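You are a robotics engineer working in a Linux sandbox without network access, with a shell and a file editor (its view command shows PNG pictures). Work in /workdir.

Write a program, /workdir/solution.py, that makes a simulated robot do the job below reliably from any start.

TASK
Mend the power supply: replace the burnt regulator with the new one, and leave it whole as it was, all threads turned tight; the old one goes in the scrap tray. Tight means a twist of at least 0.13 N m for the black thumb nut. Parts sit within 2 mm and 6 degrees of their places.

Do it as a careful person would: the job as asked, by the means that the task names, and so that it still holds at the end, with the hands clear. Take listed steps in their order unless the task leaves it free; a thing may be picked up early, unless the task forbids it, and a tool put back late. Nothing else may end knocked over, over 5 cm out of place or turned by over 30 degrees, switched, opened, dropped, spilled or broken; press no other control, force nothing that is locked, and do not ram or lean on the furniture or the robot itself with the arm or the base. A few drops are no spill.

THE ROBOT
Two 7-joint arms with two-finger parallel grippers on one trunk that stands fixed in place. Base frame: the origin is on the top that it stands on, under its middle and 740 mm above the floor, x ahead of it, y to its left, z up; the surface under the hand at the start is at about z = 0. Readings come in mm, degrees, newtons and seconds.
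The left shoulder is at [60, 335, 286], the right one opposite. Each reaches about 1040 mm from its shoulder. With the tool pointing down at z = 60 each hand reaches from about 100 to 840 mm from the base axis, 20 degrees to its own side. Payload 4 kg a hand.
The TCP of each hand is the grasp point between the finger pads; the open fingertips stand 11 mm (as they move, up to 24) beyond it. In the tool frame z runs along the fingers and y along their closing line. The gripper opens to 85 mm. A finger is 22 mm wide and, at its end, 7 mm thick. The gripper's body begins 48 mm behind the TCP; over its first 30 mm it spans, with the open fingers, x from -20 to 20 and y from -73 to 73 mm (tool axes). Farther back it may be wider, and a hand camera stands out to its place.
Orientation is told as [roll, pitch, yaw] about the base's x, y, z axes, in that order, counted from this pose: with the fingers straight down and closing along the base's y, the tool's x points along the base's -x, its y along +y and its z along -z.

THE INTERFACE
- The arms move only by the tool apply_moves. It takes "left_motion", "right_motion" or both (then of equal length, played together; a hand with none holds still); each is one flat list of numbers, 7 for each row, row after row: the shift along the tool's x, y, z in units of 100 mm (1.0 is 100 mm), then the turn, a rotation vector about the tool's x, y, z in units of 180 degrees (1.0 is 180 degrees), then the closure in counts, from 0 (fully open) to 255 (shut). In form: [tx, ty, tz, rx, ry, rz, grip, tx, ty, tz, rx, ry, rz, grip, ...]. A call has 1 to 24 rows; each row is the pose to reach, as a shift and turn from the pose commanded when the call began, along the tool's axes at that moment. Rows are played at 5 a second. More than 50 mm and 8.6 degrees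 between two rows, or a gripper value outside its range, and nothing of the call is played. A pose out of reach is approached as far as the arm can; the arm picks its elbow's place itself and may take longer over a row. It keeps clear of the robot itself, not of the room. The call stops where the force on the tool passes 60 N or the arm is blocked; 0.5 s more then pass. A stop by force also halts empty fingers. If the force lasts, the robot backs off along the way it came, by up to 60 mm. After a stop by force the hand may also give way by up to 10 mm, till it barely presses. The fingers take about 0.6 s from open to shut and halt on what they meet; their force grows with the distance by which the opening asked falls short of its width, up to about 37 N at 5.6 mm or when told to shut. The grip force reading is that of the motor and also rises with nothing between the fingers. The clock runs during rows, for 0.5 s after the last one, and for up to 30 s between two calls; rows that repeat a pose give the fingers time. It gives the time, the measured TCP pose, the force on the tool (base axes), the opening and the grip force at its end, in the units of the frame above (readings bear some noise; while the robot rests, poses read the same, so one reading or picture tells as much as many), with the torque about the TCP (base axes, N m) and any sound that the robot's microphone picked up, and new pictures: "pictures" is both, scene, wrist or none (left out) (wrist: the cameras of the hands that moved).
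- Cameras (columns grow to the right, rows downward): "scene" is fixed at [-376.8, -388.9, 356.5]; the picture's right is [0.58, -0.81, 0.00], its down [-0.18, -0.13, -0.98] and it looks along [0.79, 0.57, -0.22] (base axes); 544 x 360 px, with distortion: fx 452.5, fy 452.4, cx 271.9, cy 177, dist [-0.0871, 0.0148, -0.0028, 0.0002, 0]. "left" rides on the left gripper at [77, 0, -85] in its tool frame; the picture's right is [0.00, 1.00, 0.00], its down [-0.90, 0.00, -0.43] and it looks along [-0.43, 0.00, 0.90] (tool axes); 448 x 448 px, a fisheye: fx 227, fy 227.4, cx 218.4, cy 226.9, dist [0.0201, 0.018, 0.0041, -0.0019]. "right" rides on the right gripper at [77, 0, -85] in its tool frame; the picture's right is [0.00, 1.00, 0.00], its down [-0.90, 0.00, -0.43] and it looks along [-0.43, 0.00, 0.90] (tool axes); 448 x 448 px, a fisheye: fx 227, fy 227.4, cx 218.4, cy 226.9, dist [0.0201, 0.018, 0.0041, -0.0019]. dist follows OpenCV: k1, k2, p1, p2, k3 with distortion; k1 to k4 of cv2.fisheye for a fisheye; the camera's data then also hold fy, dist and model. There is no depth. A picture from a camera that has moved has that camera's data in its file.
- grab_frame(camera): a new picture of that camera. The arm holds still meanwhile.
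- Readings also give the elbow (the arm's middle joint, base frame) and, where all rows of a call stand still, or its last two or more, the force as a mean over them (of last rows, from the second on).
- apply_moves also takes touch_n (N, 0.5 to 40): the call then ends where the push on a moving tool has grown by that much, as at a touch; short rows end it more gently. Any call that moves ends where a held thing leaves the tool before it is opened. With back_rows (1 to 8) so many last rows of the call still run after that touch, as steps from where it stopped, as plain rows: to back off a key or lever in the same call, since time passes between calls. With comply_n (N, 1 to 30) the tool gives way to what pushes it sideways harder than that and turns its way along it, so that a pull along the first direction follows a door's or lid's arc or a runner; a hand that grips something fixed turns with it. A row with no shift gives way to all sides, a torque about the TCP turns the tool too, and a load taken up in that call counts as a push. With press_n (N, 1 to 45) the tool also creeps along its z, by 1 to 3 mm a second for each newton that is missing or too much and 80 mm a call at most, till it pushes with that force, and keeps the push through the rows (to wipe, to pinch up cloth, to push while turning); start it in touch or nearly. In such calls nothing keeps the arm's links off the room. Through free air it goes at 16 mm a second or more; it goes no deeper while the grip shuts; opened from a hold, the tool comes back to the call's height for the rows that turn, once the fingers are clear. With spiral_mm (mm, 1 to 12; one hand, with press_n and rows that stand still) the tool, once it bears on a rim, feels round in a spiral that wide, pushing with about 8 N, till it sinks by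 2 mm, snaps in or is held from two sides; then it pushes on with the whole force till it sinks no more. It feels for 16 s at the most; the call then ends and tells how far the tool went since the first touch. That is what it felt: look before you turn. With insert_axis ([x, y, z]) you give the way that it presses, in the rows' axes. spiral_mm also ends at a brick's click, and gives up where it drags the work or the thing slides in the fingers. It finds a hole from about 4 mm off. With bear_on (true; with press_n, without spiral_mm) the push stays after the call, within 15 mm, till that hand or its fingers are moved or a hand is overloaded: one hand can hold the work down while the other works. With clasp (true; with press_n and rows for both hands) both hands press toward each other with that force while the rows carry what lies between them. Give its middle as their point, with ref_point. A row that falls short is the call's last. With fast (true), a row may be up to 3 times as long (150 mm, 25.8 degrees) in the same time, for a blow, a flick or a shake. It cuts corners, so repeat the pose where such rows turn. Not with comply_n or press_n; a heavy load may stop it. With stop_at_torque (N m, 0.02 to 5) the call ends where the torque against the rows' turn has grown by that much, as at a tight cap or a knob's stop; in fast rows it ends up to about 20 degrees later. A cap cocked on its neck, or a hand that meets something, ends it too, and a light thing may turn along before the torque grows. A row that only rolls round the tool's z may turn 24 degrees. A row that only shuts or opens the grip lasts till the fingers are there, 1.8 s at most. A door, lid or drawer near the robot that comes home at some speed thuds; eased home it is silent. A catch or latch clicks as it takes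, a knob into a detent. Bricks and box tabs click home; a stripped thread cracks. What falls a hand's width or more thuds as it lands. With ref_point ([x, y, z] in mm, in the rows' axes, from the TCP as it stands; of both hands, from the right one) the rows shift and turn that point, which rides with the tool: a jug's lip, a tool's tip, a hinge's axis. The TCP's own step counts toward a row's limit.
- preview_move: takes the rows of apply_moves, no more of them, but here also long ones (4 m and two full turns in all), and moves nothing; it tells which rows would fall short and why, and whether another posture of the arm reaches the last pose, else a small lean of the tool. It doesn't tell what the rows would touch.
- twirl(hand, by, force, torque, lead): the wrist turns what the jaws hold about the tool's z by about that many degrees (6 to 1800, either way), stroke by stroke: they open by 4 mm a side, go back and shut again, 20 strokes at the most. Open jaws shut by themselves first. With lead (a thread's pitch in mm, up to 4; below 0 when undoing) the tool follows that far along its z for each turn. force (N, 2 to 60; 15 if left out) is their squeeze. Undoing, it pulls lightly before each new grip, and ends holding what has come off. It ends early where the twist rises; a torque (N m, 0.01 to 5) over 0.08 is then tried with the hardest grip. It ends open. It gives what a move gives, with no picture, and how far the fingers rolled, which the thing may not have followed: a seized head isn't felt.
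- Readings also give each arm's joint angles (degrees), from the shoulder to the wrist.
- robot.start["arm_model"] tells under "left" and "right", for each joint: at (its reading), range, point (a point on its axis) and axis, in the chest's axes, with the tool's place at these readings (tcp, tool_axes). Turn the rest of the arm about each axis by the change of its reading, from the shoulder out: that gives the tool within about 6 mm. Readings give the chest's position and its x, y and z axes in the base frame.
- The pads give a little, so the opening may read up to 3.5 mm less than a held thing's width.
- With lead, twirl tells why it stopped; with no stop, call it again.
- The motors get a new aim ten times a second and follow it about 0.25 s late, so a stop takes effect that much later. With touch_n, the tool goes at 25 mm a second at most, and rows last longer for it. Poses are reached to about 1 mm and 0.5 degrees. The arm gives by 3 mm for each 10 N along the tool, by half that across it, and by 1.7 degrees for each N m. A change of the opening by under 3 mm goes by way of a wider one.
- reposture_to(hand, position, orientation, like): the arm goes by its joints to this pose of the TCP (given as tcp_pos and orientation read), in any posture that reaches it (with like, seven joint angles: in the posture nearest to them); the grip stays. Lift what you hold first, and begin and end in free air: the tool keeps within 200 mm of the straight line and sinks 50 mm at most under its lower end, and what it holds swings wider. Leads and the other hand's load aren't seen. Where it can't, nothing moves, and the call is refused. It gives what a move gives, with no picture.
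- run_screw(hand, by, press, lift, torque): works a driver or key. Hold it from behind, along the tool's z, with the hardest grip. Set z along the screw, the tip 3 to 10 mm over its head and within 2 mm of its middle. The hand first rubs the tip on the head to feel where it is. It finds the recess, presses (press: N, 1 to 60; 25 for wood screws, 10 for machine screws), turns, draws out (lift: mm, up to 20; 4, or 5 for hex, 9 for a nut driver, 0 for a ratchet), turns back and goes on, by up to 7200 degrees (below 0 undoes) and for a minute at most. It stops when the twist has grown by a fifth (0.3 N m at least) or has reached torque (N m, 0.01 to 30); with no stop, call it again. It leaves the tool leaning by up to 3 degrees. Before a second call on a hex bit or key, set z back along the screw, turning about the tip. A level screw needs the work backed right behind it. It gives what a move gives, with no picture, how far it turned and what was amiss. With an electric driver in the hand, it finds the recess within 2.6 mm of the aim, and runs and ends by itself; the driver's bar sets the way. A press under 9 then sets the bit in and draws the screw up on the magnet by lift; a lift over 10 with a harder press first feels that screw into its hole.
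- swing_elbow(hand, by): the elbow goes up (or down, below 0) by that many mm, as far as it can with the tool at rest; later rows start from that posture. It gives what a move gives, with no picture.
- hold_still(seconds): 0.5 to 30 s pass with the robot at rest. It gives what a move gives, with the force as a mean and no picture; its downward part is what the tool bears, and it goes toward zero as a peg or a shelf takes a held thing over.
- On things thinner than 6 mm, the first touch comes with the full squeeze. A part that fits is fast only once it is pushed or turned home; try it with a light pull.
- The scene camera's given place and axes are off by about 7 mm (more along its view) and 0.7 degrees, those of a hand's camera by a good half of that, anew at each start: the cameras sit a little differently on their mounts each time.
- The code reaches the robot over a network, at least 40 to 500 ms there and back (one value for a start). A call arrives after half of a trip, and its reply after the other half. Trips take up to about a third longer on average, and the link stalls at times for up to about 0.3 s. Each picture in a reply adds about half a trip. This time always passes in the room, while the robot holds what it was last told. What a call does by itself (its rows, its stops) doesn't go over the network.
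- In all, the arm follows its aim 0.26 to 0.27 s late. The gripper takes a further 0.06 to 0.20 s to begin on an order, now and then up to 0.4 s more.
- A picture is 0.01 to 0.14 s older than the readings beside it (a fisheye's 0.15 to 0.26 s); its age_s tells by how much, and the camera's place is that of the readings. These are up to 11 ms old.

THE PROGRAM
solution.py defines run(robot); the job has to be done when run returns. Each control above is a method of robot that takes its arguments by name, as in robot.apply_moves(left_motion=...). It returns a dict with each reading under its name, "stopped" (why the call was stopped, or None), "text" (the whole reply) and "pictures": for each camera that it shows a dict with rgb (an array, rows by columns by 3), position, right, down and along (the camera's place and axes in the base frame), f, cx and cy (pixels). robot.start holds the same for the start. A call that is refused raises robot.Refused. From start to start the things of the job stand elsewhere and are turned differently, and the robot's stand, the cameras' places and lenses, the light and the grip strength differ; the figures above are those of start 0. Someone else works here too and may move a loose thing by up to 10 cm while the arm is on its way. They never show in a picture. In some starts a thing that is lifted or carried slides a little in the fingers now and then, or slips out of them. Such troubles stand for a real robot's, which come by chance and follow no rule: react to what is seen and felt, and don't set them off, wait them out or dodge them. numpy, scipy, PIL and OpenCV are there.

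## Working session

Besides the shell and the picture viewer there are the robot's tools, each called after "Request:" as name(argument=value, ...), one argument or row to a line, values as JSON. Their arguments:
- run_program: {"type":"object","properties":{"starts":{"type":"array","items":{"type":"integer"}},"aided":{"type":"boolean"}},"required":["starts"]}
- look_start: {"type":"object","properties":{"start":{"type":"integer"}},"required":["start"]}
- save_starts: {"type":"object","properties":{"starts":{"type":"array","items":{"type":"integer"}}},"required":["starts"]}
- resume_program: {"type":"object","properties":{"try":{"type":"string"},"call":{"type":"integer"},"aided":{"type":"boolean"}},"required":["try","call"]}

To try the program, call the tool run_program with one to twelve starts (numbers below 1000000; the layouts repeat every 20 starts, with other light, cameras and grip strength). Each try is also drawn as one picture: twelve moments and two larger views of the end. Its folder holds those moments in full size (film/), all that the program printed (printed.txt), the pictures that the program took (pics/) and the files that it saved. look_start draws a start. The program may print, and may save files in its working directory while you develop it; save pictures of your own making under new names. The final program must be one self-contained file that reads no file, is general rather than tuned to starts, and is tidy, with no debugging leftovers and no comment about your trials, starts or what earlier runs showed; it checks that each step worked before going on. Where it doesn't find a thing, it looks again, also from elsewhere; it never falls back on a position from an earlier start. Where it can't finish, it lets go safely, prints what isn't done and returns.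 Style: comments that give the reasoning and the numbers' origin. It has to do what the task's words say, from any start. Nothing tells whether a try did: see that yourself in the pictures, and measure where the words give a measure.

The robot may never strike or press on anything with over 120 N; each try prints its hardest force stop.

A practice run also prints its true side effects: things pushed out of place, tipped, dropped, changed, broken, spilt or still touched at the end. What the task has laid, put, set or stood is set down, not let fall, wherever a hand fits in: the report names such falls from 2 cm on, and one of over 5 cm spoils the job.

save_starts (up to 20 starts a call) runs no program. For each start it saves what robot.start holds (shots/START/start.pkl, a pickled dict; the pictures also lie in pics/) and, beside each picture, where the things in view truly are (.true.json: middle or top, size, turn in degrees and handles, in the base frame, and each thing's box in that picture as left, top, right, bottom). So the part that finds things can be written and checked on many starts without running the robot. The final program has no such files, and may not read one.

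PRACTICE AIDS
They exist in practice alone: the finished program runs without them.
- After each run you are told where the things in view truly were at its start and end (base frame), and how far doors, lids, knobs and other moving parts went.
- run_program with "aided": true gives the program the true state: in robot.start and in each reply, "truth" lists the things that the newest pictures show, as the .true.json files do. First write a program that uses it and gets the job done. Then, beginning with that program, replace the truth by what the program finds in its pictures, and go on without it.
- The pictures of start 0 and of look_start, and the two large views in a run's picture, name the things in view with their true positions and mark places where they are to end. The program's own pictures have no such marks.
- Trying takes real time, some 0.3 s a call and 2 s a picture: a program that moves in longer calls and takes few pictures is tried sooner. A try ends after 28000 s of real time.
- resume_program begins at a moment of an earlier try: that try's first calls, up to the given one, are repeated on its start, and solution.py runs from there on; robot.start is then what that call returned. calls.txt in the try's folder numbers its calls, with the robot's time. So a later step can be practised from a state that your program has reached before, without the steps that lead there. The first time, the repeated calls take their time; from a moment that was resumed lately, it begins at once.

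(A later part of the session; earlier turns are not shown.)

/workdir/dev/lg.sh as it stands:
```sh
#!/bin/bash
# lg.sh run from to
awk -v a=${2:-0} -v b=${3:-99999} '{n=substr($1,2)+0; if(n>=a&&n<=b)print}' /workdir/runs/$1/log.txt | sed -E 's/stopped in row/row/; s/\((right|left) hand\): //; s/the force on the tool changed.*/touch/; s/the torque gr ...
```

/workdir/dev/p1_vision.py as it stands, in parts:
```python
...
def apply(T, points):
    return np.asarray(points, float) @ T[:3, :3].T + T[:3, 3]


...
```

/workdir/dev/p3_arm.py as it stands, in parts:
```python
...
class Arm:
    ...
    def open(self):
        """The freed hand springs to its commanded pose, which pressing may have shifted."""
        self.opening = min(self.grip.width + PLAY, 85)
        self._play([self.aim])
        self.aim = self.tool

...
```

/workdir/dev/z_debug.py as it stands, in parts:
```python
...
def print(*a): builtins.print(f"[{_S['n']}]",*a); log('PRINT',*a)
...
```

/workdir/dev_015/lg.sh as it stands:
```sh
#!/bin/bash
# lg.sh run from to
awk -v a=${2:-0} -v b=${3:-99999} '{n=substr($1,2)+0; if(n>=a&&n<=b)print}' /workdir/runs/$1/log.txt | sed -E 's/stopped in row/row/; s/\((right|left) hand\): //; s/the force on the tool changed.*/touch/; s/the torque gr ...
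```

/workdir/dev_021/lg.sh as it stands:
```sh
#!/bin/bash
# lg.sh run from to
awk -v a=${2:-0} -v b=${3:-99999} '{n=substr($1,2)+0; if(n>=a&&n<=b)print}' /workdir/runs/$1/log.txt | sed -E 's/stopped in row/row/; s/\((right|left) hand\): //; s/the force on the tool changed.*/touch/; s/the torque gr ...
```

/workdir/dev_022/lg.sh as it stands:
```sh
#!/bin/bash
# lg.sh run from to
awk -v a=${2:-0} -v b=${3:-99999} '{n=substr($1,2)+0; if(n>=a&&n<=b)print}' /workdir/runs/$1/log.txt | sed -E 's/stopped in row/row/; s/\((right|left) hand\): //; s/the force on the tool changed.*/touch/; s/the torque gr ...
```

Request:
run_program(
  starts=[101,102,103,104,111,112,113,114,115,116,117,118],
  aided=true,
)

```text
start 101: the program ran to its end; ended at 878 s after 466 calls; force stops 0; side effects: none; picture: runs/024_start101/film.png
truly, at the start (base frame, mm): power supply case middle [274.0, 233.0, 55.0], turned -92.0 degrees; regulator middle [354.0, 48.0, 7.0], turned -39.0 degrees; supply cover middle [280.0, 233.0, 84.0], turned -92.0 degrees; black thumb nut middle [282.0, 285.0, 109.0], turned -92.0 degrees; black thumb nut middle [278.0, 181.0, 109.0], turned -92.0 degrees; scrap tray top [434.0, -160.0, 4.0], turned -90.0 degrees; oscilloscope scale knob middle [674.0, 531.0, 115.0], turned to 0.0 degrees (shut 0.0, open 270.0); power supply leaflet middle [537.0, 183.0, 133.0], turned -88.0 degrees; oscilloscope time knob middle [676.0, 489.0, 115.0], turned to 0.0 degrees (shut 0.0, open 270.0); oscilloscope level knob middle [675.0, 511.0, 72.0], turned to 0.0 degrees (shut 0.0, open 270.0); oscilloscope middle [744.0, 620.0, 80.0], turned -87.0 degrees; scrap tray middle [434.0, -160.0, 13.0], turned -90.0 degrees; fifth socket switch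 middle [856.0, 435.0, 337.0], turned to -7.0 degrees (shut -7.0, open 7.0); sixth socket switch middle [856.0, 405.0, 337.0], turned to 7.0 degrees (shut -7.0, open 7.0)
truly, at the end (base frame, mm): power supply case middle [275.0, 232.0, 55.0], turned -92.0 degrees; regulator middle [354.0, 48.0, 7.0], turned -39.0 degrees; heat sink middle [156.0, -125.0, 14.0], turned 60.0 degrees; cooling fan middle [311.0, -40.0, 8.0], turned -90.0 degrees; supply cover middle [240.0, 81.0, 36.0], turned 0.0 degrees; black thumb nut middle [217.0, -5.0, 6.0], turned 167.0 degrees; burnt regulator middle [435.0, -160.0, 11.0], turned -45.0 degrees; scrap tray top [434.0, -160.0, 4.0], turned -90.0 degrees; scrap tray middle [434.0, -160.0, 13.0], turned -90.0 degrees; tool box lid middle [713.0, -380.0, 167.0], turned to -0.0 degrees (shut 0.0, open 105.0); power supply leaflet middle [537.0, 183.0, 133.0], turned -88.0 degrees; tool box middle [714.0, -380.0, 62.0], turned -92.0 degrees
truly, parts that move: oscilloscope scale knob turns from 0 (shut) to 270 (open) degrees: 0 at the start, 0 to 0 on the way, 0 at the end; oscilloscope time knob turns from 0 (shut) to 270 (open) degrees: 0 at the start, 0 to 0 on the way, 0 at the end; oscilloscope level knob turns from 0 (shut) to 270 (open) degrees: 0 at the start, 0 to 0 on the way, 0 at the end; fifth socket switch turns from -7 (shut) to 7 (open) degrees: -7 at the start, -7 to -7 on the way, -7 at the end; sixth socket switch turns from -7 (shut) to 7 (open) degrees: 7 at the start, 7 to 7 on the way, 7 at the end; tool box lid turns from 0 (shut) to 105 (open) degrees: -0 at the start, -0 to -0 on the way, -0 at the end
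[205] Trying again: the second nut slipped out.
[267] Trying again: the second nut needs another look.
[355] Trying again: the heat sink slipped out.
[395] Trying again: the heat sink needs another look.
[465] Done: the new regulator is in, the supply is closed, and the burnt one is in the scrap tray.

start 102: the program ran to its end; ended at 738 s after 400 calls; force stops 0; side effects: none; picture: runs/024_start102/film.png
truly, at the start (base frame, mm): power supply case middle [327.0, 224.0, 55.0], turned -47.0 degrees; regulator middle [281.0, -35.0, 7.0], turned -12.0 degrees; supply cover middle [332.0, 228.0, 84.0], turned -47.0 degrees; black thumb nut middle [296.0, 266.0, 109.0], turned -47.0 degrees; black thumb nut middle [367.0, 190.0, 109.0], turned -47.0 degrees; scrap tray top [384.0, -60.0, 4.0], turned -90.0 degrees; scrap tray middle [384.0, -60.0, 13.0], turned -90.0 degrees; power supply leaflet middle [647.0, 189.0, 133.0], turned -90.0 degrees; oscilloscope time knob middle [626.0, 589.0, 115.0], turned to 0.0 degrees (shut 0.0, open 270.0); oscilloscope scale knob middle [624.0, 631.0, 115.0], turned to 0.0 degrees (shut 0.0, open 270.0); oscilloscope level knob middle [625.0, 611.0, 72.0], turned to 0.0 degrees (shut 0.0, open 270.0); sixth socket switch middle [806.0, 505.0, 337.0], turned to 7.0 degrees (shut -7.0, open 7.0); tool box lid middle [663.0, -280.0, 167.0], turned to -0.0 degrees (shut 0.0, open 105.0)
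truly, at the end (base frame, mm): power supply case middle [326.0, 223.0, 55.0], turned -47.0 degrees; regulator middle [281.0, -35.0, 7.0], turned -12.0 degrees; heat sink middle [217.0, -161.0, 14.0], turned -119.0 degrees; cooling fan middle [457.0, 152.0, 8.0], turned 121.0 degrees; supply cover middle [246.0, 113.0, 36.0], turned 8.0 degrees; black thumb nut middle [420.0, 91.0, 6.0], turned -126.0 degrees; burnt regulator middle [384.0, -60.0, 11.0], turned -45.0 degrees; scrap tray top [384.0, -60.0, 4.0], turned -90.0 degrees; scrap tray middle [384.0, -60.0, 13.0], turned -90.0 degrees; tool box lid middle [663.0, -280.0, 167.0], turned to -0.0 degrees (shut 0.0, open 105.0); power supply leaflet middle [647.0, 189.0, 133.0], turned -90.0 degrees; tool box middle [664.0, -280.0, 62.0], turned -92.0 degrees
truly, parts that move: oscilloscope time knob turns from 0 (shut) to 270 (open) degrees: 0 at the start, 0 to 0 on the way, 0 at the end; oscilloscope scale knob turns from 0 (shut) to 270 (open) degrees: 0 at the start, 0 to 0 on the way, 0 at the end; oscilloscope level knob turns from 0 (shut) to 270 (open) degrees: 0 at the start, 0 to 0 on the way, 0 at the end; sixth socket switch turns from -7 (shut) to 7 (open) degrees: 7 at the start, 7 to 7 on the way, 7 at the end; tool box lid turns from 0 (shut) to 105 (open) degrees: -0 at the start, -0 to -0 on the way, -0 at the end
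[231] Trying again: the cover slipped out.
[293] Trying again: the heat sink slipped out.
[331] Trying again: the heat sink needs another look.
[399] Done: the new regulator is in, the supply is closed, and the burnt one is in the scrap tray.

start 103: the program ran to its end; ended at 693 s after 379 calls; force stops 0; side effects: none; picture: runs/024_start103/film.png
truly, at the start (base frame, mm): power supply case middle [235.0, 141.0, 55.0], turned -119.0 degrees; regulator middle [264.0, -29.0, 7.0], turned -117.0 degrees; supply cover middle [241.0, 138.0, 84.0], turned -119.0 degrees; black thumb nut middle [266.0, 184.0, 109.0], turned -119.0 degrees; black thumb nut middle [215.0, 93.0, 109.0], turned -119.0 degrees; scrap tray top [384.0, -160.0, 4.0], turned -90.0 degrees; oscilloscope time knob middle [626.0, 489.0, 115.0], turned to 0.0 degrees (shut 0.0, open 270.0); oscilloscope scale knob middle [624.0, 531.0, 115.0], turned to 0.0 degrees (shut 0.0, open 270.0); oscilloscope level knob middle [625.0, 511.0, 72.0], turned to 0.0 degrees (shut 0.0, open 270.0); fifth socket switch middle [806.0, 435.0, 337.0], turned to -7.0 degrees (shut -7.0, open 7.0); sixth socket switch middle [806.0, 405.0, 337.0], turned to 7.0 degrees (shut -7.0, open 7.0); power supply leaflet middle [625.0, 53.0, 133.0], turned -88.0 degrees; scrap tray middle [384.0, -160.0, 13.0], turned -90.0 degrees; oscilloscope middle [694.0, 620.0, 80.0], turned -87.0 degrees
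truly, at the end (base frame, mm): power supply case middle [235.0, 141.0, 55.0], turned -119.0 degrees; regulator middle [264.0, -29.0, 7.0], turned -117.0 degrees; heat sink middle [433.0, -4.0, 14.0], turned -29.0 degrees; cooling fan middle [407.0, 200.0, 8.0], turned -119.0 degrees; supply cover middle [86.0, 175.0, 36.0], turned -120.0 degrees; black thumb nut middle [385.0, 128.0, 6.0], turned -66.0 degrees; black thumb nut middle [350.0, 43.0, 6.0], turned -169.0 degrees; burnt regulator middle [385.0, -160.0, 11.0], turned -135.0 degrees; scrap tray top [384.0, -160.0, 4.0], turned -90.0 degrees; scrap tray middle [384.0, -160.0, 13.0], turned -90.0 degrees; power supply leaflet middle [625.0, 53.0, 133.0], turned -88.0 degrees; tool box lid middle [663.0, -380.0, 167.0], turned to -0.0 degrees (shut 0.0, open 105.0); oscilloscope scale knob middle [624.0, 531.0, 115.0], turned to 0.0 degrees (shut 0.0, open 270.0); oscilloscope time knob middle [626.0, 489.0, 115.0], turned to 0.0 degrees (shut 0.0, open 270.0); oscilloscope level knob middle [625.0, 511.0, 72.0], turned to 0.0 degrees (shut 0.0, open 270.0); tool box middle [664.0, -380.0, 62.0], turned -92.0 degrees
truly, parts that move: oscilloscope time knob turns from 0 (shut) to 270 (open) degrees: 0 at the start, 0 to 0 on the way, 0 at the end; oscilloscope scale knob turns from 0 (shut) to 270 (open) degrees: 0 at the start, 0 to 0 on the way, 0 at the end; oscilloscope level knob turns from 0 (shut) to 270 (open) degrees: 0 at the start, 0 to 0 on the way, 0 at the end; fifth socket switch turns from -7 (shut) to 7 (open) degrees: -7 at the start, -7 to -7 on the way, -7 at the end; sixth socket switch turns from -7 (shut) to 7 (open) degrees: 7 at the start, 7 to 7 on the way, 7 at the end; tool box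 lid turns from 0 (shut) to 105 (open) degrees: -0 at the start, -0 to -0 on the way, -0 at the end
[105] Trying again: the first nut slipped out.
[252] Trying again: the cover slipped out.
[378] Done: the new regulator is in, the supply is closed, and the burnt one is in the scrap tray.

start 104: the program ran to its end; ended at 650 s after 345 calls; force stops 0; side effects: none; picture: runs/024_start104/film.png
truly, at the start (base frame, mm): power supply case middle [284.0, 233.0, 55.0], turned -114.0 degrees; regulator middle [194.0, -42.0, 7.0], turned 133.0 degrees; supply cover middle [290.0, 230.0, 84.0], turned -114.0 degrees; black thumb nut middle [311.0, 278.0, 109.0], turned -114.0 degrees; black thumb nut middle [269.0, 183.0, 109.0], turned -114.0 degrees; scrap tray top [352.0, 27.0, 4.0], turned -170.0 degrees; scrap tray middle [352.0, 27.0, 13.0], turned -170.0 degrees; power supply leaflet middle [577.0, 4.0, 133.0], turned -91.0 degrees; oscilloscope scale knob middle [674.0, 481.0, 115.0], turned to 0.0 degrees (shut 0.0, open 270.0); oscilloscope time knob middle [676.0, 439.0, 115.0], turned to 0.0 degrees (shut 0.0, open 270.0); oscilloscope level knob middle [675.0, 461.0, 72.0], turned to 0.0 degrees (shut 0.0, open 270.0); oscilloscope middle [744.0, 570.0, 80.0], turned -87.0 degrees; oscilloscope power button middle [669.0, 691.0, 19.0], slid to -0.0 (shut 0.0, open 2.0)
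truly, at the end (base frame, mm): power supply case middle [284.0, 233.0, 55.0], turned -113.0 degrees; regulator middle [194.0, -42.0, 7.0], turned 133.0 degrees; heat sink middle [276.0, -113.0, 14.0], turned -120.0 degrees; cooling fan middle [214.0, 44.0, 8.0], turned -60.0 degrees; supply cover middle [408.0, 176.0, 36.0], turned -120.0 degrees; black thumb nut middle [134.0, 152.0, 6.0], turned 47.0 degrees; black thumb nut middle [226.0, 117.0, 6.0], turned 31.0 degrees; burnt regulator middle [353.0, 29.0, 11.0], turned -124.0 degrees; scrap tray top [352.0, 27.0, 4.0], turned -170.0 degrees; scrap tray middle [352.0, 27.0, 13.0], turned -170.0 degrees; power supply leaflet middle [577.0, 4.0, 133.0], turned -91.0 degrees; oscilloscope scale knob middle [674.0, 481.0, 115.0], turned to 0.0 degrees (shut 0.0, open 270.0)
truly, parts that move: oscilloscope scale knob turns from 0 (shut) to 270 (open) degrees: 0 at the start, 0 to 0 on the way, 0 at the end; oscilloscope time knob turns from 0 (shut) to 270 (open) degrees: 0 at the start, 0 to 0 on the way, 0 at the end; oscilloscope level knob turns from 0 (shut) to 270 (open) degrees: 0 at the start, 0 to 0 on the way, 0 at the end; oscilloscope power button slides from 0 (shut) to 2 (open) mm: -0 at the start, -0 to -0 on the way, -0 at the end
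[188] Trying again: the second nut slipped out.
[250] Trying again: the fan slipped out.
[344] Done: the new regulator is in, the supply is closed, and the burnt one is in the scrap tray.

start 111: the program ran to its end; ended at 1019 s after 466 calls; force stops 0; side effects: none; picture: runs/024_start111/film.png
truly, at the start (base frame, mm): power supply case middle [344.0, 230.0, 55.0], turned -22.0 degrees; regulator middle [216.0, 52.0, 7.0], turned -60.0 degrees; supply cover middle [346.0, 236.0, 84.0], turned -22.0 degrees; black thumb nut middle [298.0, 255.0, 109.0], turned -22.0 degrees; black thumb nut middle [395.0, 217.0, 109.0], turned -22.0 degrees; scrap tray top [358.0, 3.0, 4.0], turned 95.0 degrees; scrap tray middle [358.0, 3.0, 13.0], turned 95.0 degrees; power supply leaflet middle [641.0, 122.0, 133.0], turned -97.0 degrees; oscilloscope time knob middle [676.0, 539.0, 115.0], turned to 0.0 degrees (shut 0.0, open 270.0); oscilloscope scale knob middle [674.0, 581.0, 115.0], turned to 0.0 degrees (shut 0.0, open 270.0); oscilloscope level knob middle [675.0, 561.0, 72.0], turned to 0.0 degrees (shut 0.0, open 270.0)
truly, at the end (base frame, mm): power supply case middle [344.0, 230.0, 55.0], turned -22.0 degrees; regulator middle [216.0, 52.0, 7.0], turned -60.0 degrees; heat sink middle [228.0, -63.0, 14.0], turned 60.0 degrees; cooling fan middle [180.0, 225.0, 8.0], turned -180.0 degrees; supply cover middle [466.0, 142.0, 36.0], turned 60.0 degrees; black thumb nut middle [168.0, 128.0, 6.0], turned 53.0 degrees; black thumb nut middle [270.0, 144.0, 6.0], turned 149.0 degrees; burnt regulator middle [360.0, 4.0, 11.0], turned -130.0 degrees; scrap tray top [358.0, 3.0, 4.0], turned 95.0 degrees; scrap tray middle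 [358.0, 3.0, 13.0], turned 95.0 degrees; power supply leaflet middle [641.0, 122.0, 133.0], turned -97.0 degrees; oscilloscope scale knob middle [674.0, 581.0, 115.0], turned to 0.0 degrees (shut 0.0, open 270.0); oscilloscope time knob middle [676.0, 539.0, 115.0], turned to 0.0 degrees (shut 0.0, open 270.0)
truly, parts that move: oscilloscope time knob turns from 0 (shut) to 270 (open) degrees: 0 at the start, 0 to 0 on the way, 0 at the end; oscilloscope scale knob turns from 0 (shut) to 270 (open) degrees: 0 at the start, 0 to 0 on the way, 0 at the end; oscilloscope level knob turns from 0 (shut) to 270 (open) degrees: 0 at the start, 0 to 0 on the way, 0 at the end
[202] Trying again: the second nut slipped out.
[332] Trying again: the burnt regulator slipped out.
[365] Trying again: the burnt regulator slipped out.
[397] Trying again: something is in the way.
[419] Trying again: the burnt regulator needs another look.
[465] Done: the new regulator is in, the supply is closed, and the burnt one is in the scrap tray.

start 112: the program ran to its end; ended at 600 s after 464 calls; force stops 0; side effects: none; picture: runs/024_start112/film.png
truly, at the start (base frame, mm): power supply case middle [266.0, -57.0, 55.0], turned -118.0 degrees; regulator middle [257.0, 184.0, 7.0], turned -124.0 degrees; supply cover middle [271.0, -60.0, 84.0], turned -118.0 degrees; black thumb nut middle [296.0, -14.0, 109.0], turned -118.0 degrees; black thumb nut middle [247.0, -106.0, 109.0], turned -118.0 degrees; scrap tray top [334.0, -260.0, 4.0], turned -90.0 degrees; tool box lid middle [613.0, -480.0, 167.0], turned to -0.0 degrees (shut 0.0, open 105.0); power supply leaflet middle [561.0, 79.0, 133.0], turned -81.0 degrees; scrap tray middle [334.0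, -260.0, 13.0], turned -90.0 degrees; tool box middle [614.0, -480.0, 62.0], turned -92.0 degrees
truly, at the end (base frame, mm): power supply case middle [266.0, -56.0, 55.0], turned -118.0 degrees; regulator middle [257.0, 184.0, 7.0], turned -124.0 degrees; heat sink middle [271.0, -59.0, 76.0], turned -118.0 degrees; cooling fan middle [271.0, -59.0, 91.0], turned -118.0 degrees; supply cover middle [344.0, 168.0, 36.0], turned 163.0 degrees; black thumb nut middle [203.0, -196.0, 6.0], turned -130.0 degrees; black thumb nut middle [372.0, -136.0, 6.0], turned -33.0 degrees; burnt regulator middle [271.0, -59.0, 55.0], turned -118.0 degrees; scrap tray top [334.0, -260.0, 4.0], turned -90.0 degrees; scrap tray middle [334.0, -260.0, 13.0], turned -90.0 degrees; tool box lid middle [613.0, -480.0, 167.0], turned to -0.0 degrees (shut 0.0, open 105.0); tool box middle [614.0, -480.0, 62.0], turned -92.0 degrees; oscilloscope time knob middle [576.0, 389.0, 115.0], turned to 0.0 degrees (shut 0.0, open 270.0); oscilloscope level knob middle [575.0, 411.0, 72.0], turned to 0.0 degrees (shut 0.0, open 270.0); oscilloscope middle [644.0, 520.0, 80.0], turned -87.0 degrees; power supply leaflet middle [561.0, 79.0, 133.0], turned -81.0 degrees
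truly, parts that move: tool box lid turns from 0 (shut) to 105 (open) degrees: -0 at the start, -0 to -0 on the way, -0 at the end; oscilloscope scale knob turns from 0 (shut) to 270 (open) degrees: 0 at the start, 0 to 0 on the way, 0 at the end; oscilloscope time knob turns from 0 (shut) to 270 (open) degrees: 0 at the start, 0 to 0 on the way, 0 at the end; oscilloscope level knob turns from 0 (shut) to 270 (open) degrees: 0 at the start, 0 to 0 on the way, 0 at the end; oscilloscope power button slides from 0 (shut) to 2 (open) mm: -0 at the start, -0 to -0 on the way, -0 at the end
[262] Trying again: the cover slipped out.
[314] Trying again: the hand fell short of its goal.
[463] Stopped: the cover is nowhere to be seen. Not done: take off the cover; take off the fan; take off the heat sink; put the burnt regulator in the scrap tray.

start 113: the program ran to its end; ended at 621 s after 355 calls; force stops 0; side effects: none; picture: runs/024_start113/film.png
truly, at the start (base frame, mm): power supply case middle [264.0, 208.0, 55.0], turned -86.0 degrees; regulator middle [444.0, 25.0, 7.0], turned -70.0 degrees; supply cover middle [270.0, 209.0, 84.0], turned -86.0 degrees; black thumb nut middle [266.0, 261.0, 109.0], turned -86.0 degrees; black thumb nut middle [274.0, 157.0, 109.0], turned -86.0 degrees; scrap tray top [413.0, 159.0, 4.0], turned -86.0 degrees; oscilloscope time knob middle [676.0, 589.0, 115.0], turned to 0.0 degrees (shut 0.0, open 270.0); oscilloscope scale knob middle [674.0, 631.0, 115.0], turned to 0.0 degrees (shut 0.0, open 270.0); oscilloscope level knob middle [675.0, 611.0, 72.0], turned to 0.0 degrees (shut 0.0, open 270.0); scrap tray middle [413.0, 159.0, 13.0], turned -86.0 degrees; power supply leaflet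 middle [660.0, 159.0, 133.0], turned -90.0 degrees; sixth socket switch middle [856.0, 505.0, 337.0], turned to 7.0 degrees (shut -7.0, open 7.0)
truly, at the end (base frame, mm): power supply case middle [265.0, 208.0, 55.0], turned -85.0 degrees; regulator middle [444.0, 25.0, 7.0], turned -70.0 degrees; heat sink middle [324.0, -123.0, 14.0], turned -180.0 degrees; cooling fan middle [359.0, -16.0, 8.0], turned -180.0 degrees; supply cover middle [216.0, 20.0, 36.0], turned -30.0 degrees; black thumb nut middle [132.0, 153.0, 6.0], turned 79.0 degrees; black thumb nut middle [289.0, 102.0, 6.0], turned 35.0 degrees; burnt regulator middle [411.0, 160.0, 11.0], turned -131.0 degrees; scrap tray top [413.0, 159.0, 4.0], turned -86.0 degrees; scrap tray middle [413.0, 159.0, 13.0], turned -86.0 degrees; power supply leaflet middle [660.0, 159.0, 133.0], turned -90.0 degrees; oscilloscope time knob middle [676.0, 589.0, 115.0], turned to 0.0 degrees (shut 0.0, open 270.0); oscilloscope scale knob middle [674.0, 631.0, 115.0], turned to 0.0 degrees (shut 0.0, open 270.0)
truly, parts that move: oscilloscope time knob turns from 0 (shut) to 270 (open) degrees: 0 at the start, 0 to 0 on the way, 0 at the end; oscilloscope scale knob turns from 0 (shut) to 270 (open) degrees: 0 at the start, 0 to 0 on the way, 0 at the end; oscilloscope level knob turns from 0 (shut) to 270 (open) degrees: 0 at the start, 0 to 0 on the way, 0 at the end; sixth socket switch turns from -7 (shut) to 7 (open) degrees: 7 at the start, 7 to 7 on the way, 7 at the end; tool box lid turns from 0 (shut) to 105 (open) degrees: -0 at the start, -0 to -0 on the way, -0 at the end
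[201] Trying again: the second nut slipped out.
[309] Trying again: the burnt regulator slipped out.
[354] Done: the new regulator is in, the supply is closed, and the burnt one is in the scrap tray.

start 114: the program ran to its end; ended at 947 s after 450 calls; force stops 0; side effects: none; picture: runs/024_start114/film.png
truly, at the start (base frame, mm): power supply case middle [245.0, -73.0, 55.0], turned -107.0 degrees; regulator middle [112.0, -34.0, 7.0], turned -154.0 degrees; supply cover middle [250.0, -75.0, 84.0], turned -107.0 degrees; black thumb nut middle [265.0, -25.0, 109.0], turned -107.0 degrees; black thumb nut middle [236.0, -125.0, 109.0], turned -107.0 degrees; scrap tray top [384.0, -260.0, 4.0], turned -90.0 degrees; tool box lid middle [663.0, -480.0, 167.0], turned to -0.0 degrees (shut 0.0, open 105.0); power supply leaflet middle [600.0, 69.0, 133.0], turned -109.0 degrees; tool box middle [664.0, -480.0, 62.0], turned -92.0 degrees; scrap tray middle [384.0, -260.0, 13.0], turned -90.0 degrees
truly, at the end (base frame, mm): power supply case middle [244.0, -73.0, 55.0], turned -107.0 degrees; regulator middle [112.0, -34.0, 7.0], turned -154.0 degrees; heat sink middle [336.0, 175.0, 14.0], turned -120.0 degrees; cooling fan middle [374.0, -125.0, 8.0], turned 150.0 degrees; supply cover middle [157.0, 127.0, 36.0], turned 0.0 degrees; black thumb nut middle [396.0, 81.0, 6.0], turned -42.0 degrees; black thumb nut middle [289.0, 92.0, 6.0], turned 66.0 degrees; burnt regulator middle [382.0, -259.0, 11.0], turned 180.0 degrees; scrap tray top [384.0, -260.0, 4.0], turned -90.0 degrees; scrap tray middle [384.0, -260.0, 13.0], turned -90.0 degrees; tool box lid middle [663.0, -480.0, 167.0], turned to -0.0 degrees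 (shut 0.0, open 105.0); oscilloscope scale knob middle [624.0, 431.0, 115.0], turned to 0.0 degrees (shut 0.0, open 270.0); oscilloscope time knob middle [626.0, 389.0, 115.0], turned to 0.0 degrees (shut 0.0, open 270.0); tool box middle [664.0, -480.0, 62.0], turned -92.0 degrees; power supply leaflet middle [600.0, 69.0, 133.0], turned -109.0 degrees; oscilloscope level knob middle [625.0, 411.0, 72.0], turned to 0.0 degrees (shut 0.0, open 270.0)
truly, parts that move: tool box lid turns from 0 (shut) to 105 (open) degrees: -0 at the start, -0 to -0 on the way, -0 at the end; oscilloscope scale knob turns from 0 (shut) to 270 (open) degrees: 0 at the start, 0 to 0 on the way, 0 at the end; oscilloscope time knob turns from 0 (shut) to 270 (open) degrees: 0 at the start, 0 to 0 on the way, 0 at the end; oscilloscope level knob turns from 0 (shut) to 270 (open) degrees: 0 at the start, 0 to 0 on the way, 0 at the end
[114] Trying again: the first nut slipped out.
[160] Trying again: the first nut needs another look.
[202] Trying again: the first nut needs another look.
[305] Trying again: the second nut slipped out.
[449] Done: the new regulator is in, the supply is closed, and the burnt one is in the scrap tray.

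start 115: the program ran to its end; ended at 528 s after 260 calls; force stops 0; side effects: none; picture: runs/024_start115/film.png
truly, at the start (base frame, mm): power supply case middle [384.0, 237.0, 55.0], turned -110.0 degrees; regulator middle [311.0, 10.0, 7.0], turned -171.0 degrees; supply cover middle [389.0, 235.0, 84.0], turned -110.0 degrees; black thumb nut middle [407.0, 284.0, 109.0], turned -110.0 degrees; black thumb nut middle [372.0, 186.0, 109.0], turned -110.0 degrees; scrap tray top [384.0, -110.0, 4.0], turned -90.0 degrees; oscilloscope scale knob middle [624.0, 581.0, 115.0], turned to 0.0 degrees (shut 0.0, open 270.0); oscilloscope time knob middle [626.0, 539.0, 115.0], turned to 0.0 degrees (shut 0.0, open 270.0); oscilloscope level knob middle [625.0, 561.0, 72.0], turned to 0.0 degrees (shut 0.0, open 270.0); scrap tray middle [384.0, -110.0, 13.0], turned -90.0 degrees; oscilloscope middle [694.0, 670.0, 80.0], turned -87.0 degrees; fifth socket switch middle [806.0, 485.0, 337.0], turned to -7.0 degrees (shut -7.0, open 7.0); sixth socket switch middle [806.0, 455.0, 337.0], turned to 7.0 degrees (shut -7.0, open 7.0); power supply leaflet middle [657.0, 145.0, 133.0], turned -93.0 degrees
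truly, at the end (base frame, mm): power supply case middle [383.0, 237.0, 55.0], turned -110.0 degrees; regulator middle [311.0, 10.0, 7.0], turned -171.0 degrees; supply cover middle [389.0, 235.0, 84.0], turned -110.0 degrees; black thumb nut middle [454.0, 379.0, 6.0], turned 12.0 degrees; black thumb nut middle [364.0, 140.0, 6.0], turned -57.0 degrees; scrap tray top [384.0, -110.0, 4.0], turned -90.0 degrees; power supply leaflet middle [657.0, 145.0, 133.0], turned -93.0 degrees; scrap tray middle [384.0, -110.0, 13.0], turned -90.0 degrees
truly, parts that move: oscilloscope scale knob turns from 0 (shut) to 270 (open) degrees: 0 at the start, 0 to 0 on the way, 0 at the end; oscilloscope time knob turns from 0 (shut) to 270 (open) degrees: 0 at the start, 0 to 0 on the way, 0 at the end; oscilloscope level knob turns from 0 (shut) to 270 (open) degrees: 0 at the start, 0 to 0 on the way, 0 at the end; fifth socket switch turns from -7 (shut) to 7 (open) degrees: -7 at the start, -7 to -7 on the way, -7 at the end; sixth socket switch turns from -7 (shut) to 7 (open) degrees: 7 at the start, 7 to 7 on the way, 7 at the end; tool box lid turns from 0 (shut) to 105 (open) degrees: -0 at the start, -0 to -0 on the way, -0 at the end
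[204] Trying again: the second nut slipped out.
[237] Trying again: the fingers missed.
[259] Stopped: the second nut is out of reach. Not done: take off the second nut; take off the cover; take off the fan; take off the heat sink; put the burnt regulator in the scrap tray.

start 116: the program ran to its end; ended at 664 s after 345 calls; force stops 0; side effects: none; picture: runs/024_start116/film.png
truly, at the start (base frame, mm): power supply case middle [320.0, 191.0, 55.0], turned -79.0 degrees; regulator middle [119.0, 54.0, 7.0], turned -97.0 degrees; supply cover middle [326.0, 193.0, 84.0], turned -79.0 degrees; black thumb nut middle [316.0, 244.0, 109.0], turned -79.0 degrees; black thumb nut middle [336.0, 142.0, 109.0], turned -79.0 degrees; scrap tray top [384.0, -110.0, 4.0], turned -90.0 degrees; scrap tray middle [384.0, -110.0, 13.0], turned -90.0 degrees; oscilloscope time knob middle [626.0, 539.0, 115.0], turned to 0.0 degrees (shut 0.0, open 270.0); oscilloscope scale knob middle [624.0, 581.0, 115.0], turned to 0.0 degrees (shut 0.0, open 270.0); oscilloscope level knob middle [625.0, 561.0, 72.0], turned to 0.0 degrees (shut 0.0, open 270.0); power supply leaflet middle [651.0, 160.0, 133.0], turned -90.0 degrees
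truly, at the end (base frame, mm): power supply case middle [320.0, 192.0, 55.0], turned -79.0 degrees; regulator middle [119.0, 54.0, 7.0], turned -97.0 degrees; heat sink middle [192.0, -66.0, 14.0], turned -120.0 degrees; cooling fan middle [444.0, 175.0, 8.0], turned -180.0 degrees; supply cover middle [258.0, 32.0, 36.0], turned -31.0 degrees; black thumb nut middle [179.0, 176.0, 6.0], turned 77.0 degrees; black thumb nut middle [420.0, 55.0, 6.0], turned -148.0 degrees; burnt regulator middle [387.0, -110.0, 11.0], turned -135.0 degrees; scrap tray top [384.0, -110.0, 4.0], turned -90.0 degrees; scrap tray middle [384.0, -110.0, 13.0], turned -90.0 degrees; tool box lid middle [663.0, -330.0, 167.0], turned to -0.0 degrees (shut 0.0, open 105.0); power supply leaflet middle [651.0, 160.0, 133.0], turned -90.0 degrees; tool box middle [664.0, -330.0, 62.0], turned -92.0 degrees
truly, parts that move: oscilloscope time knob turns from 0 (shut) to 270 (open) degrees: 0 at the start, 0 to 0 on the way, 0 at the end; oscilloscope scale knob turns from 0 (shut) to 270 (open) degrees: 0 at the start, 0 to 0 on the way, 0 at the end; oscilloscope level knob turns from 0 (shut) to 270 (open) degrees: 0 at the start, 0 to 0 on the way, 0 at the end; tool box lid turns from 0 (shut) to 105 (open) degrees: -0 at the start, -0 to -0 on the way, -0 at the end
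[119] Trying again: the first nut slipped out.
[254] Trying again: the cover slipped out.
[344] Done: the new regulator is in, the supply is closed, and the burnt one is in the scrap tray.

start 117: the program ran to its end; ended at 916 s after 552 calls; force stops 0; side effects: supply burnt was dropped, not set down; picture: runs/024_start117/film.png
truly, at the start (base frame, mm): power supply case middle [230.0, 174.0, 55.0], turned -162.0 degrees; regulator middle [400.0, 36.0, 7.0], turned -35.0 degrees; supply cover middle [232.0, 168.0, 84.0], turned -162.0 degrees; black thumb nut middle [282.0, 184.0, 109.0], turned -162.0 degrees; black thumb nut middle [183.0, 152.0, 109.0], turned -162.0 degrees; scrap tray top [434.0, -160.0, 4.0], turned -90.0 degrees; oscilloscope time knob middle [676.0, 489.0, 115.0], turned to 0.0 degrees (shut 0.0, open 270.0); oscilloscope scale knob middle [674.0, 531.0, 115.0], turned to 0.0 degrees (shut 0.0, open 270.0); oscilloscope level knob middle [675.0, 511.0, 72.0], turned to 0.0 degrees (shut 0.0, open 270.0); power supply leaflet middle [574.0, 172.0, 133.0], turned -86.0 degrees; oscilloscope middle [744.0, 620.0, 80.0], turned -87.0 degrees; fifth socket switch middle [856.0, 435.0, 337.0], turned to -7.0 degrees (shut -7.0, open 7.0); scrap tray middle [434.0, -160.0, 13.0], turned -90.0 degrees; sixth socket switch middle [856.0, 405.0, 337.0], turned to 7.0 degrees (shut -7.0, open 7.0)
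truly, at the end (base frame, mm): power supply case middle [231.0, 173.0, 55.0], turned -162.0 degrees; regulator middle [400.0, 36.0, 7.0], turned -35.0 degrees; heat sink middle [300.0, -148.0, 14.0], turned -180.0 degrees; cooling fan middle [336.0, -41.0, 8.0], turned -90.0 degrees; supply cover middle [407.0, 175.0, 36.0], turned -90.0 degrees; black thumb nut middle [287.0, 32.0, 6.0], turned -128.0 degrees; black thumb nut middle [240.0, -28.0, 6.0], turned -158.0 degrees; burnt regulator middle [287.0, 80.0, 7.0], turned -155.0 degrees; scrap tray top [434.0, -160.0, 4.0], turned -90.0 degrees; power supply leaflet middle [574.0, 172.0, 133.0], turned -86.0 degrees; oscilloscope scale knob middle [674.0, 531.0, 115.0], turned to 0.0 degrees (shut 0.0, open 270.0); oscilloscope time knob middle [676.0, 489.0, 115.0], turned to 0.0 degrees (shut 0.0, open 270.0)
truly, parts that move: oscilloscope time knob turns from 0 (shut) to 270 (open) degrees: 0 at the start, 0 to 0 on the way, 0 at the end; oscilloscope scale knob turns from 0 (shut) to 270 (open) degrees: 0 at the start, 0 to 0 on the way, 0 at the end; oscilloscope level knob turns from 0 (shut) to 270 (open) degrees: 0 at the start, 0 to 0 on the way, 0 at the end; fifth socket switch turns from -7 (shut) to 7 (open) degrees: -7 at the start, -7 to -7 on the way, -7 at the end; sixth socket switch turns from -7 (shut) to 7 (open) degrees: 7 at the start, 7 to 7 on the way, 7 at the end
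[103] Trying again: the first nut slipped out.
[318] Trying again: the burnt regulator slipped out.
[371] Trying again: the fingers missed.
[385] Trying again: the fingers missed.
[398] Trying again: the fingers missed.
[414] Trying again: the fingers missed.
[428] Trying again: the fingers missed.
[441] Trying again: the fingers missed.
[454] Trying again: the fingers missed.
[467] Trying again: the fingers missed.
[482] Trying again: the fingers missed.
[495] Trying again: the fingers missed.
[508] Trying again: the fingers missed.
[521] Trying again: the fingers missed.
[534] Trying again: the fingers missed.
[551] Trying again: the fingers missed.
[551] Stopped: the step went wrong fifteen times. Not done: put the burnt regulator in the scrap tray.

start 118: the program ran to its end; ended at 1016 s after 553 calls; force stops 0; side effects: none; picture: runs/024_start118/film.png
truly, at the start (base frame, mm): power supply case middle [216.0, 98.0, 55.0], turned -125.0 degrees; regulator middle [117.0, -113.0, 7.0], turned -24.0 degrees; supply cover middle [221.0, 95.0, 84.0], turned -125.0 degrees; black thumb nut middle [251.0, 137.0, 109.0], turned -125.0 degrees; black thumb nut middle [191.0, 52.0, 109.0], turned -125.0 degrees; scrap tray top [267.0, -104.0, 4.0], turned -90.0 degrees; sixth socket switch middle [756.0, 405.0, 337.0], turned to 7.0 degrees (shut -7.0, open 7.0); fifth socket switch middle [756.0, 435.0, 337.0], turned to -7.0 degrees (shut -7.0, open 7.0); oscilloscope time knob middle [576.0, 489.0, 115.0], turned to 0.0 degrees (shut 0.0, open 270.0); power supply leaflet middle [565.0, 135.0, 133.0], turned -100.0 degrees; scrap tray middle [267.0, -104.0, 13.0], turned -90.0 degrees; oscilloscope scale knob middle [574.0,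 531.0, 115.0], turned to 0.0 degrees (shut 0.0, open 270.0); oscilloscope level knob middle [575.0, 511.0, 72.0], turned to 0.0 degrees (shut 0.0, open 270.0); tool box lid middle [613.0, -380.0, 167.0], turned to -0.0 degrees (shut 0.0, open 105.0)
truly, at the end (base frame, mm): power supply case middle [216.0, 98.0, 55.0], turned -125.0 degrees; regulator middle [117.0, -113.0, 7.0], turned -24.0 degrees; heat sink middle [84.0, 164.0, 14.0], turned -30.0 degrees; cooling fan middle [432.0, -350.0, 8.0], turned -59.0 degrees; supply cover middle [360.0, 307.0, 36.0], turned -30.0 degrees; black thumb nut middle [336.0, 212.0, 6.0], turned 34.0 degrees; black thumb nut middle [265.0, -352.0, 6.0], turned 59.0 degrees; burnt regulator middle [270.0, -103.0, 11.0], turned -135.0 degrees; scrap tray top [267.0, -105.0, 4.0], turned -90.0 degrees; scrap tray middle [267.0, -105.0, 13.0], turned -90.0 degrees; oscilloscope scale knob middle [574.0, 531.0, 115.0], turned to 0.0 degrees (shut 0.0, open 270.0); oscilloscope time knob middle [576.0, 489.0, 115.0], turned to 0.0 degrees (shut 0.0, open 270.0); oscilloscope level knob middle [575.0, 511.0, 72.0], turned to 0.0 degrees (shut 0.0, open 270.0); power supply leaflet middle [565.0, 135.0, 133.0], turned -100.0 degrees; oscilloscope middle [644.0, 620.0, 80.0], turned -87.0 degrees
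truly, parts that move: sixth socket switch turns from -7 (shut) to 7 (open) degrees: 7 at the start, 7 to 7 on the way, 7 at the end; fifth socket switch turns from -7 (shut) to 7 (open) degrees: -7 at the start, -7 to -7 on the way, -7 at the end; oscilloscope time knob turns from 0 (shut) to 270 (open) degrees: 0 at the start, 0 to 0 on the way, 0 at the end; oscilloscope scale knob turns from 0 (shut) to 270 (open) degrees: 0 at the start, 0 to 0 on the way, 0 at the end; oscilloscope level knob turns from 0 (shut) to 270 (open) degrees: 0 at the start, 0 to 0 on the way, 0 at the end; tool box lid turns from 0 (shut) to 105 (open) degrees: -0 at the start, -0 to -0 on the way, -0 at the end
[193] Trying again: the second nut slipped out.
[235] Trying again: the second nut needs another look.
[278] Trying again: the second nut needs another look.
[365] Trying again: the fan slipped out.
[408] Trying again: the fan needs another look.
[452] Trying again: the fan needs another look.
[552] Done: the new regulator is in, the supply is closed, and the burnt one is in the scrap tray.
```

```bash
cd /workdir/dev; f(){ ./lg.sh $1 $2 $3 | grep -E 'DROPPED|hunt|note|grip |hold|free_spot|PRINT|parked|touch|measure|SWING|track|spot' | cut -c1-190; echo; }; f 024_start112 255 470; f 024_start115 200 260; f 024_start117 315 390; f 024_start111 330 440; grep -c SWING ../runs/024*/log.txt
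```

```text
[257 420]  hold cover left 270.4 -58.7 129.4 151.9 179.7 turn 34 held [ 0.8  0.  81.4] gap 12.3 F [-1.3, -1.6, -0.4]
[259 422]  free_spot 348.0 92.0 0.0 -30.0 0.0
[262 429] DROPPED cover rows 20 335.4 66.7 135.7 -14.7 0.0
[262 429] PRINT Trying again: the cover slipped out.
[282 446]  hunt cover 4 0.72 n488 [343.8 168.1  36. ] t180 TRUE [344.0, 168.0, 36.0] t180 y163.0
[303 498]  hunt cover 4 0.75 n416 [342.9 167.1  33. ] t175 TRUE [344.0, 168.0, 36.0] t180 y163.0
[303 498]  note cover askew 344.0 170.3 68.8 -17.5 174.7
[305 532]  parked left
[308 532]  grip cover right w76 plain False rest 180 tool 343.8 169.8 62.8 162.5 174.7 z-of-x -0.00 z-of-y 0.09
[314 541] PRINT Trying again: the hand fell short of its goal.
[422 558]   SWING [115.3, -388.2, 695.3] [121.4, -11.5, 104.9, 110.1, 11.9, 67.4, -51.2] None
[431 567]  hunt cover 4 0.41 n395 [512.5 -97.1  74.9] t77 TRUE [344.0, 168.0, 36.0] t180 y163.0
[463 567] PRINT Stopped: the cover is nowhere to be seen. Not done: take off the cover; take off the fan; take off the heat sink; put the burnt regulator in the scrap tray.

[200 387]  free_spot 396.0 68.0 0.0 90.0 0.0
[201 392]   SWING [154.6, 247.6, 690.4] [44.6, 16.8, 25.4, 118.6, -10.1, 46.6, -117.9] None
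[204 396] DROPPED second nut rows 8 375.6 167.8 135.0 -106.5 0.1
[204 396] PRINT Trying again: the second nut slipped out.
[225 422]  hunt second nut 4 0.80 n180 [376.1 171.8 109.3] t15 TRUE [454.0, 379.0, 6.0] t0 y12.0 | [376.0, 171.0, 109.0] t0 y41.0
[225 422]  note second nut askew 377.5 172.1 103.5 -122.7 14.7
[226 422]  grip second nut left w22 plain False rest 0 tool 372.5 176.0 136.7 -122.7 157.3 z-of-x -0.34 z-of-y 0.19
[237 468] PRINT Trying again: the fingers missed.
[259 496]  hunt second nut 4 0.90 n131 [363.7 140.7   6. ] t180 TRUE [454.0, 379.0, 6.0] t0 y12.0 | [364.0, 140.0, 6.0] t180 y-57.0
[259 496]  note second nut askew 363.7 140.7 12.0 8.2 180.0
[259 496] PRINT Stopped: the second nut is out of reach. Not done: take off the second nut; take off the cover; take off the fan; take off the heat sink; put the burnt regulator in the scrap

[318 597] DROPPED burnt regulator rows 14 294.1 67.9 135.2 25.9 0.1
[318 597] PRINT Trying again: the burnt regulator slipped out.
[338 619]  hunt burnt regulator 4 0.98 n306 [287.4  80.8   7. ] t0 TRUE [287.0, 80.0, 7.0] t0 y-155.0
[360 674]  grip burnt regulator right w36 plain True rest 0 tool 232.7 168.4 77.7 -162.2 180.0 z-of-x 0.00 z-of-y 0.00
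[364 683]  track power supply True 0.77 232.5 168.5 0.0 17.7 0.0 TRUE [232.9 167.3] z0.0 y-162.0 t0
[367 688]  track power supply True 0.77 232.8 168.4 0.0 17.7 0.0 TRUE [232.9 167.3] z0.0 y-162.0 t0
[371 693] PRINT Trying again: the fingers missed.
[372 693]  grip burnt regulator right w36 plain True rest 0 tool 232.8 168.4 77.7 -162.3 180.0 z-of-x 0.00 z-of-y 0.00
[377 698]  track power supply True 0.77 232.6 168.3 0.0 17.8 0.0 TRUE [232.9 167.3] z0.0 y-162.0 t0
[380 703]  track power supply True 0.80 232.7 168.4 0.0 17.8 0.0 TRUE [232.9 167.3] z0.0 y-162.0 t0
[385 710] PRINT Trying again: the fingers missed.
[386 710]  grip burnt regulator right w36 plain True rest 0 tool 232.7 168.4 77.7 -162.2 180.0 z-of-x 0.00 z-of-y 0.00

[332 710] DROPPED burnt regulator rows 14 352.6 129.9 135.0 -169.8 0.0
[332 710] PRINT Trying again: the burnt regulator slipped out.
[352 735]  hunt burnt regulator 4 0.94 n297 [352.8 128.6   7. ] t0 TRUE [352.0, 130.0, 7.0] t0 y9.0
[352 735]  note burnt regulator standing 352.8 128.6 0.0 -170.8 0.0
[353 735]  grip burnt regulator right w36 plain False rest 0 tool 333.1 125.4 27.7 -170.8 150.0 z-of-x 0.50 z-of-y -0.00
[358 775]  track burnt regulator True 1.00 353.2 129.1 0.0 -170.9 0.0 TRUE [352. 130.] z0.0 y9.0 t0
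[361 782]  track burnt regulator True 1.00 353.1 128.6 0.0 -170.6 0.0 TRUE [352. 130.] z0.0 y9.0 t0
[364 788]  hold burnt regulator right 332.6 124.9 28.6 -170.7 149.9 turn -50 held [ 3.7  0.  35.2] gap 36.0 F [0.0, -1.1, 0.5]
[365 790] PRINT Trying again: the burnt regulator slipped out.
[386 817]  hunt burnt regulator 4 0.94 n306 [342.9 126.7   7. ] t0 TRUE [342.0, 128.0, 7.0] t0 y9.0
[386 817]  note burnt regulator standing 342.9 126.7 0.0 -171.5 0.0
[387 817]  grip burnt regulator right w36 plain False rest 0 tool 342.9 126.7 33.9 -171.5 180.0 z-of-x 0.00 z-of-y -0.00
[392 856]  track burnt regulator True 1.00 342.5 126.8 0.0 -170.9 0.0 TRUE [342. 128.] z0.0 y9.0 t0
[395 864]  track burnt regulator True 0.93 342.3 126.4 0.0 -171.5 0.0 TRUE [342. 128.] z0.0 y9.0 t0
[397 867]   move {'touch_n': 6} [342.4, 126.1, 41.7] [0.0, 0.0, -171.6] F [1.3, -1.0, -0.7] T [-0.07, -0.01, -0.04] gap 50.1 row 1 touch
[397 867] PRINT Trying again: something is in the way.
[398 867]  grip burnt regulator right w36 plain False rest 0 tool 330.0 124.6 28.6 -171.5 150.0 z-of-x 0.50 z-of-y 0.00
[403 875]  track burnt regulator True 1.00 343.4 126.6 0.0 -171.8 0.0 TRUE [342. 128.] z0.0 y9.0 t0
[406 882]  track burnt regulator True 0.94 343.7 126.9 0.0 -171.4 0.0 TRUE [342. 128.] z0.0 y9.0 t0
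[409 888]  hold burnt regulator right 331.5 125.7 28.9 -171.4 150.2 turn -51 held [-3.7  0.  31.2] gap 36.0 F [0.4, 0.6, 1.3]
[411 891]  free_spot 336.0 116.0 0.0 -120.0 0.0
[415 898]  measure burnt regulator 0.97 held [-3.7  0.  31.2] 336.2 116.6 134.4 -120.1 0.2 TRUE [336. 116.] z135.0 y60.0 t0
[417 908]   move {'touch_n': 4} [329.8, 105.3, 28.9] [0.0, 29.9, -120.1] F [0.2, 0.4, 0.5] T [0.01, 0.02, 0.03] gap 36.0 row 9 touch
[419 912] PRINT Trying again: the burnt regulator needs another look.
[439 938]  hunt burnt regulator 4 0.97 n298 [335.6 113.9   7. ] t0 TRUE [335.0, 115.0, 7.0] t0 y60.0
[439 938]  note burnt regulator standing 335.6 113.9 0.0 -120.2 0.0
[440 938]  grip burnt regulator right w36 plain True rest 0 tool 335.6 113.9 29.7 59.8 180.0 z-of-x 0.00 z-of-y 0.00

../runs/024_start101/log.txt:2
../runs/024_start102/log.txt:0
../runs/024_start103/log.txt:1
../runs/024_start104/log.txt:0
../runs/024_start111/log.txt:0
../runs/024_start112/log.txt:5
../runs/024_start113/log.txt:0
../runs/024_start114/log.txt:2
../runs/024_start115/log.txt:2
../runs/024_start116/log.txt:1
../runs/024_start117/log.txt:0
../runs/024_start118/log.txt:7
```

```bash
cd /workdir/dev; cat > elb.py <<'EOF'
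import numpy as np,glob,sys
from scipy.spatial.transform import Rotation as R
for f in sorted(glob.glob(f'/workdir/runs/{sys.argv[1]}/elbow.txt')):
    rows=[l.split() for l in open(f)]; a=np.array([r[3:] for r in rows],float); n=[int(r[0]) for r in rows]; sg=np.array([1 if r[2]=='l' else -1 for r in rows])
    z=R.from_euler('xyz',a[:,3:6],degrees=True).apply([0,0,-1]); W=a[:,:3]-310*z; S=np.c_[60+0*sg,335*sg]; o=W[:,:2]-S; e=a[:,6:8]-S
    side=(o[:,0]*e[:,1]-o[:,1]*e[:,0])/np.linalg.norm(o,axis=1); lean=np.degrees(np.arccos(-z[:,2]))
    i=np.abs(side).argmax(); j=a[:,8].argmin()
    print(f.split('/')[-2],'aside pct',np.percentile(np.abs(side),[50,90,99]).round(),'max',side[i].round(),'n',n[i],'lean',lean[i].round(),'| min z',a[j,8],'n',n[j],'lean',lean[j].round())
EOF
python3 elb.py '024*'
```

```text
024_start101 aside pct [105. 184. 259.] max -265.0 n 267 lean 60.0 | min z 347.7 n 265 lean 60.0
024_start102 aside pct [124. 155. 171.] max 182.0 n 358 lean 0.0 | min z 467.2 n 96 lean 0.0
024_start103 aside pct [116. 212. 242.] max -258.0 n 156 lean 0.0 | min z 476.6 n 158 lean 0.0
024_start104 aside pct [102. 182. 188.] max -189.0 n 151 lean 0.0 | min z 451.5 n 35 lean 0.0
024_start111 aside pct [116. 134. 143.] max -144.0 n 95 lean 0.0 | min z 466.2 n 87 lean 0.0
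024_start112 aside pct [201. 243. 274.] max -280.0 n 429 lean 0.0 | min z 513.4 n 164 lean 0.0
024_start113 aside pct [130. 193. 210.] max -225.0 n 126 lean 0.0 | min z 449.0 n 128 lean 1.0
024_start114 aside pct [ 77. 253. 265.] max -268.0 n 279 lean 0.0 | min z 436.2 n 201 lean 60.0
024_start115 aside pct [236. 256. 261.] max 262.0 n 167 lean 0.0 | min z 545.0 n 55 lean 0.0
024_start116 aside pct [131. 185. 206.] max -219.0 n 153 lean 0.0 | min z 448.3 n 153 lean 0.0
024_start117 aside pct [ 63. 185. 221.] max -232.0 n 155 lean 0.0 | min z 470.9 n 249 lean 0.0
024_start118 aside pct [ 80. 240. 315.] max -317.0 n 39 lean 0.0 | min z 376.5 n 233 lean 60.0/workdir/dev/elb.py:6: RuntimeWarning: invalid value encountered in arccos
  side=(o[:,0]*e[:,1]-o[:,1]*e[:,0])/np.linalg.norm(o,axis=1); lean=np.degrees(np.arccos(-z[:,2]))
```

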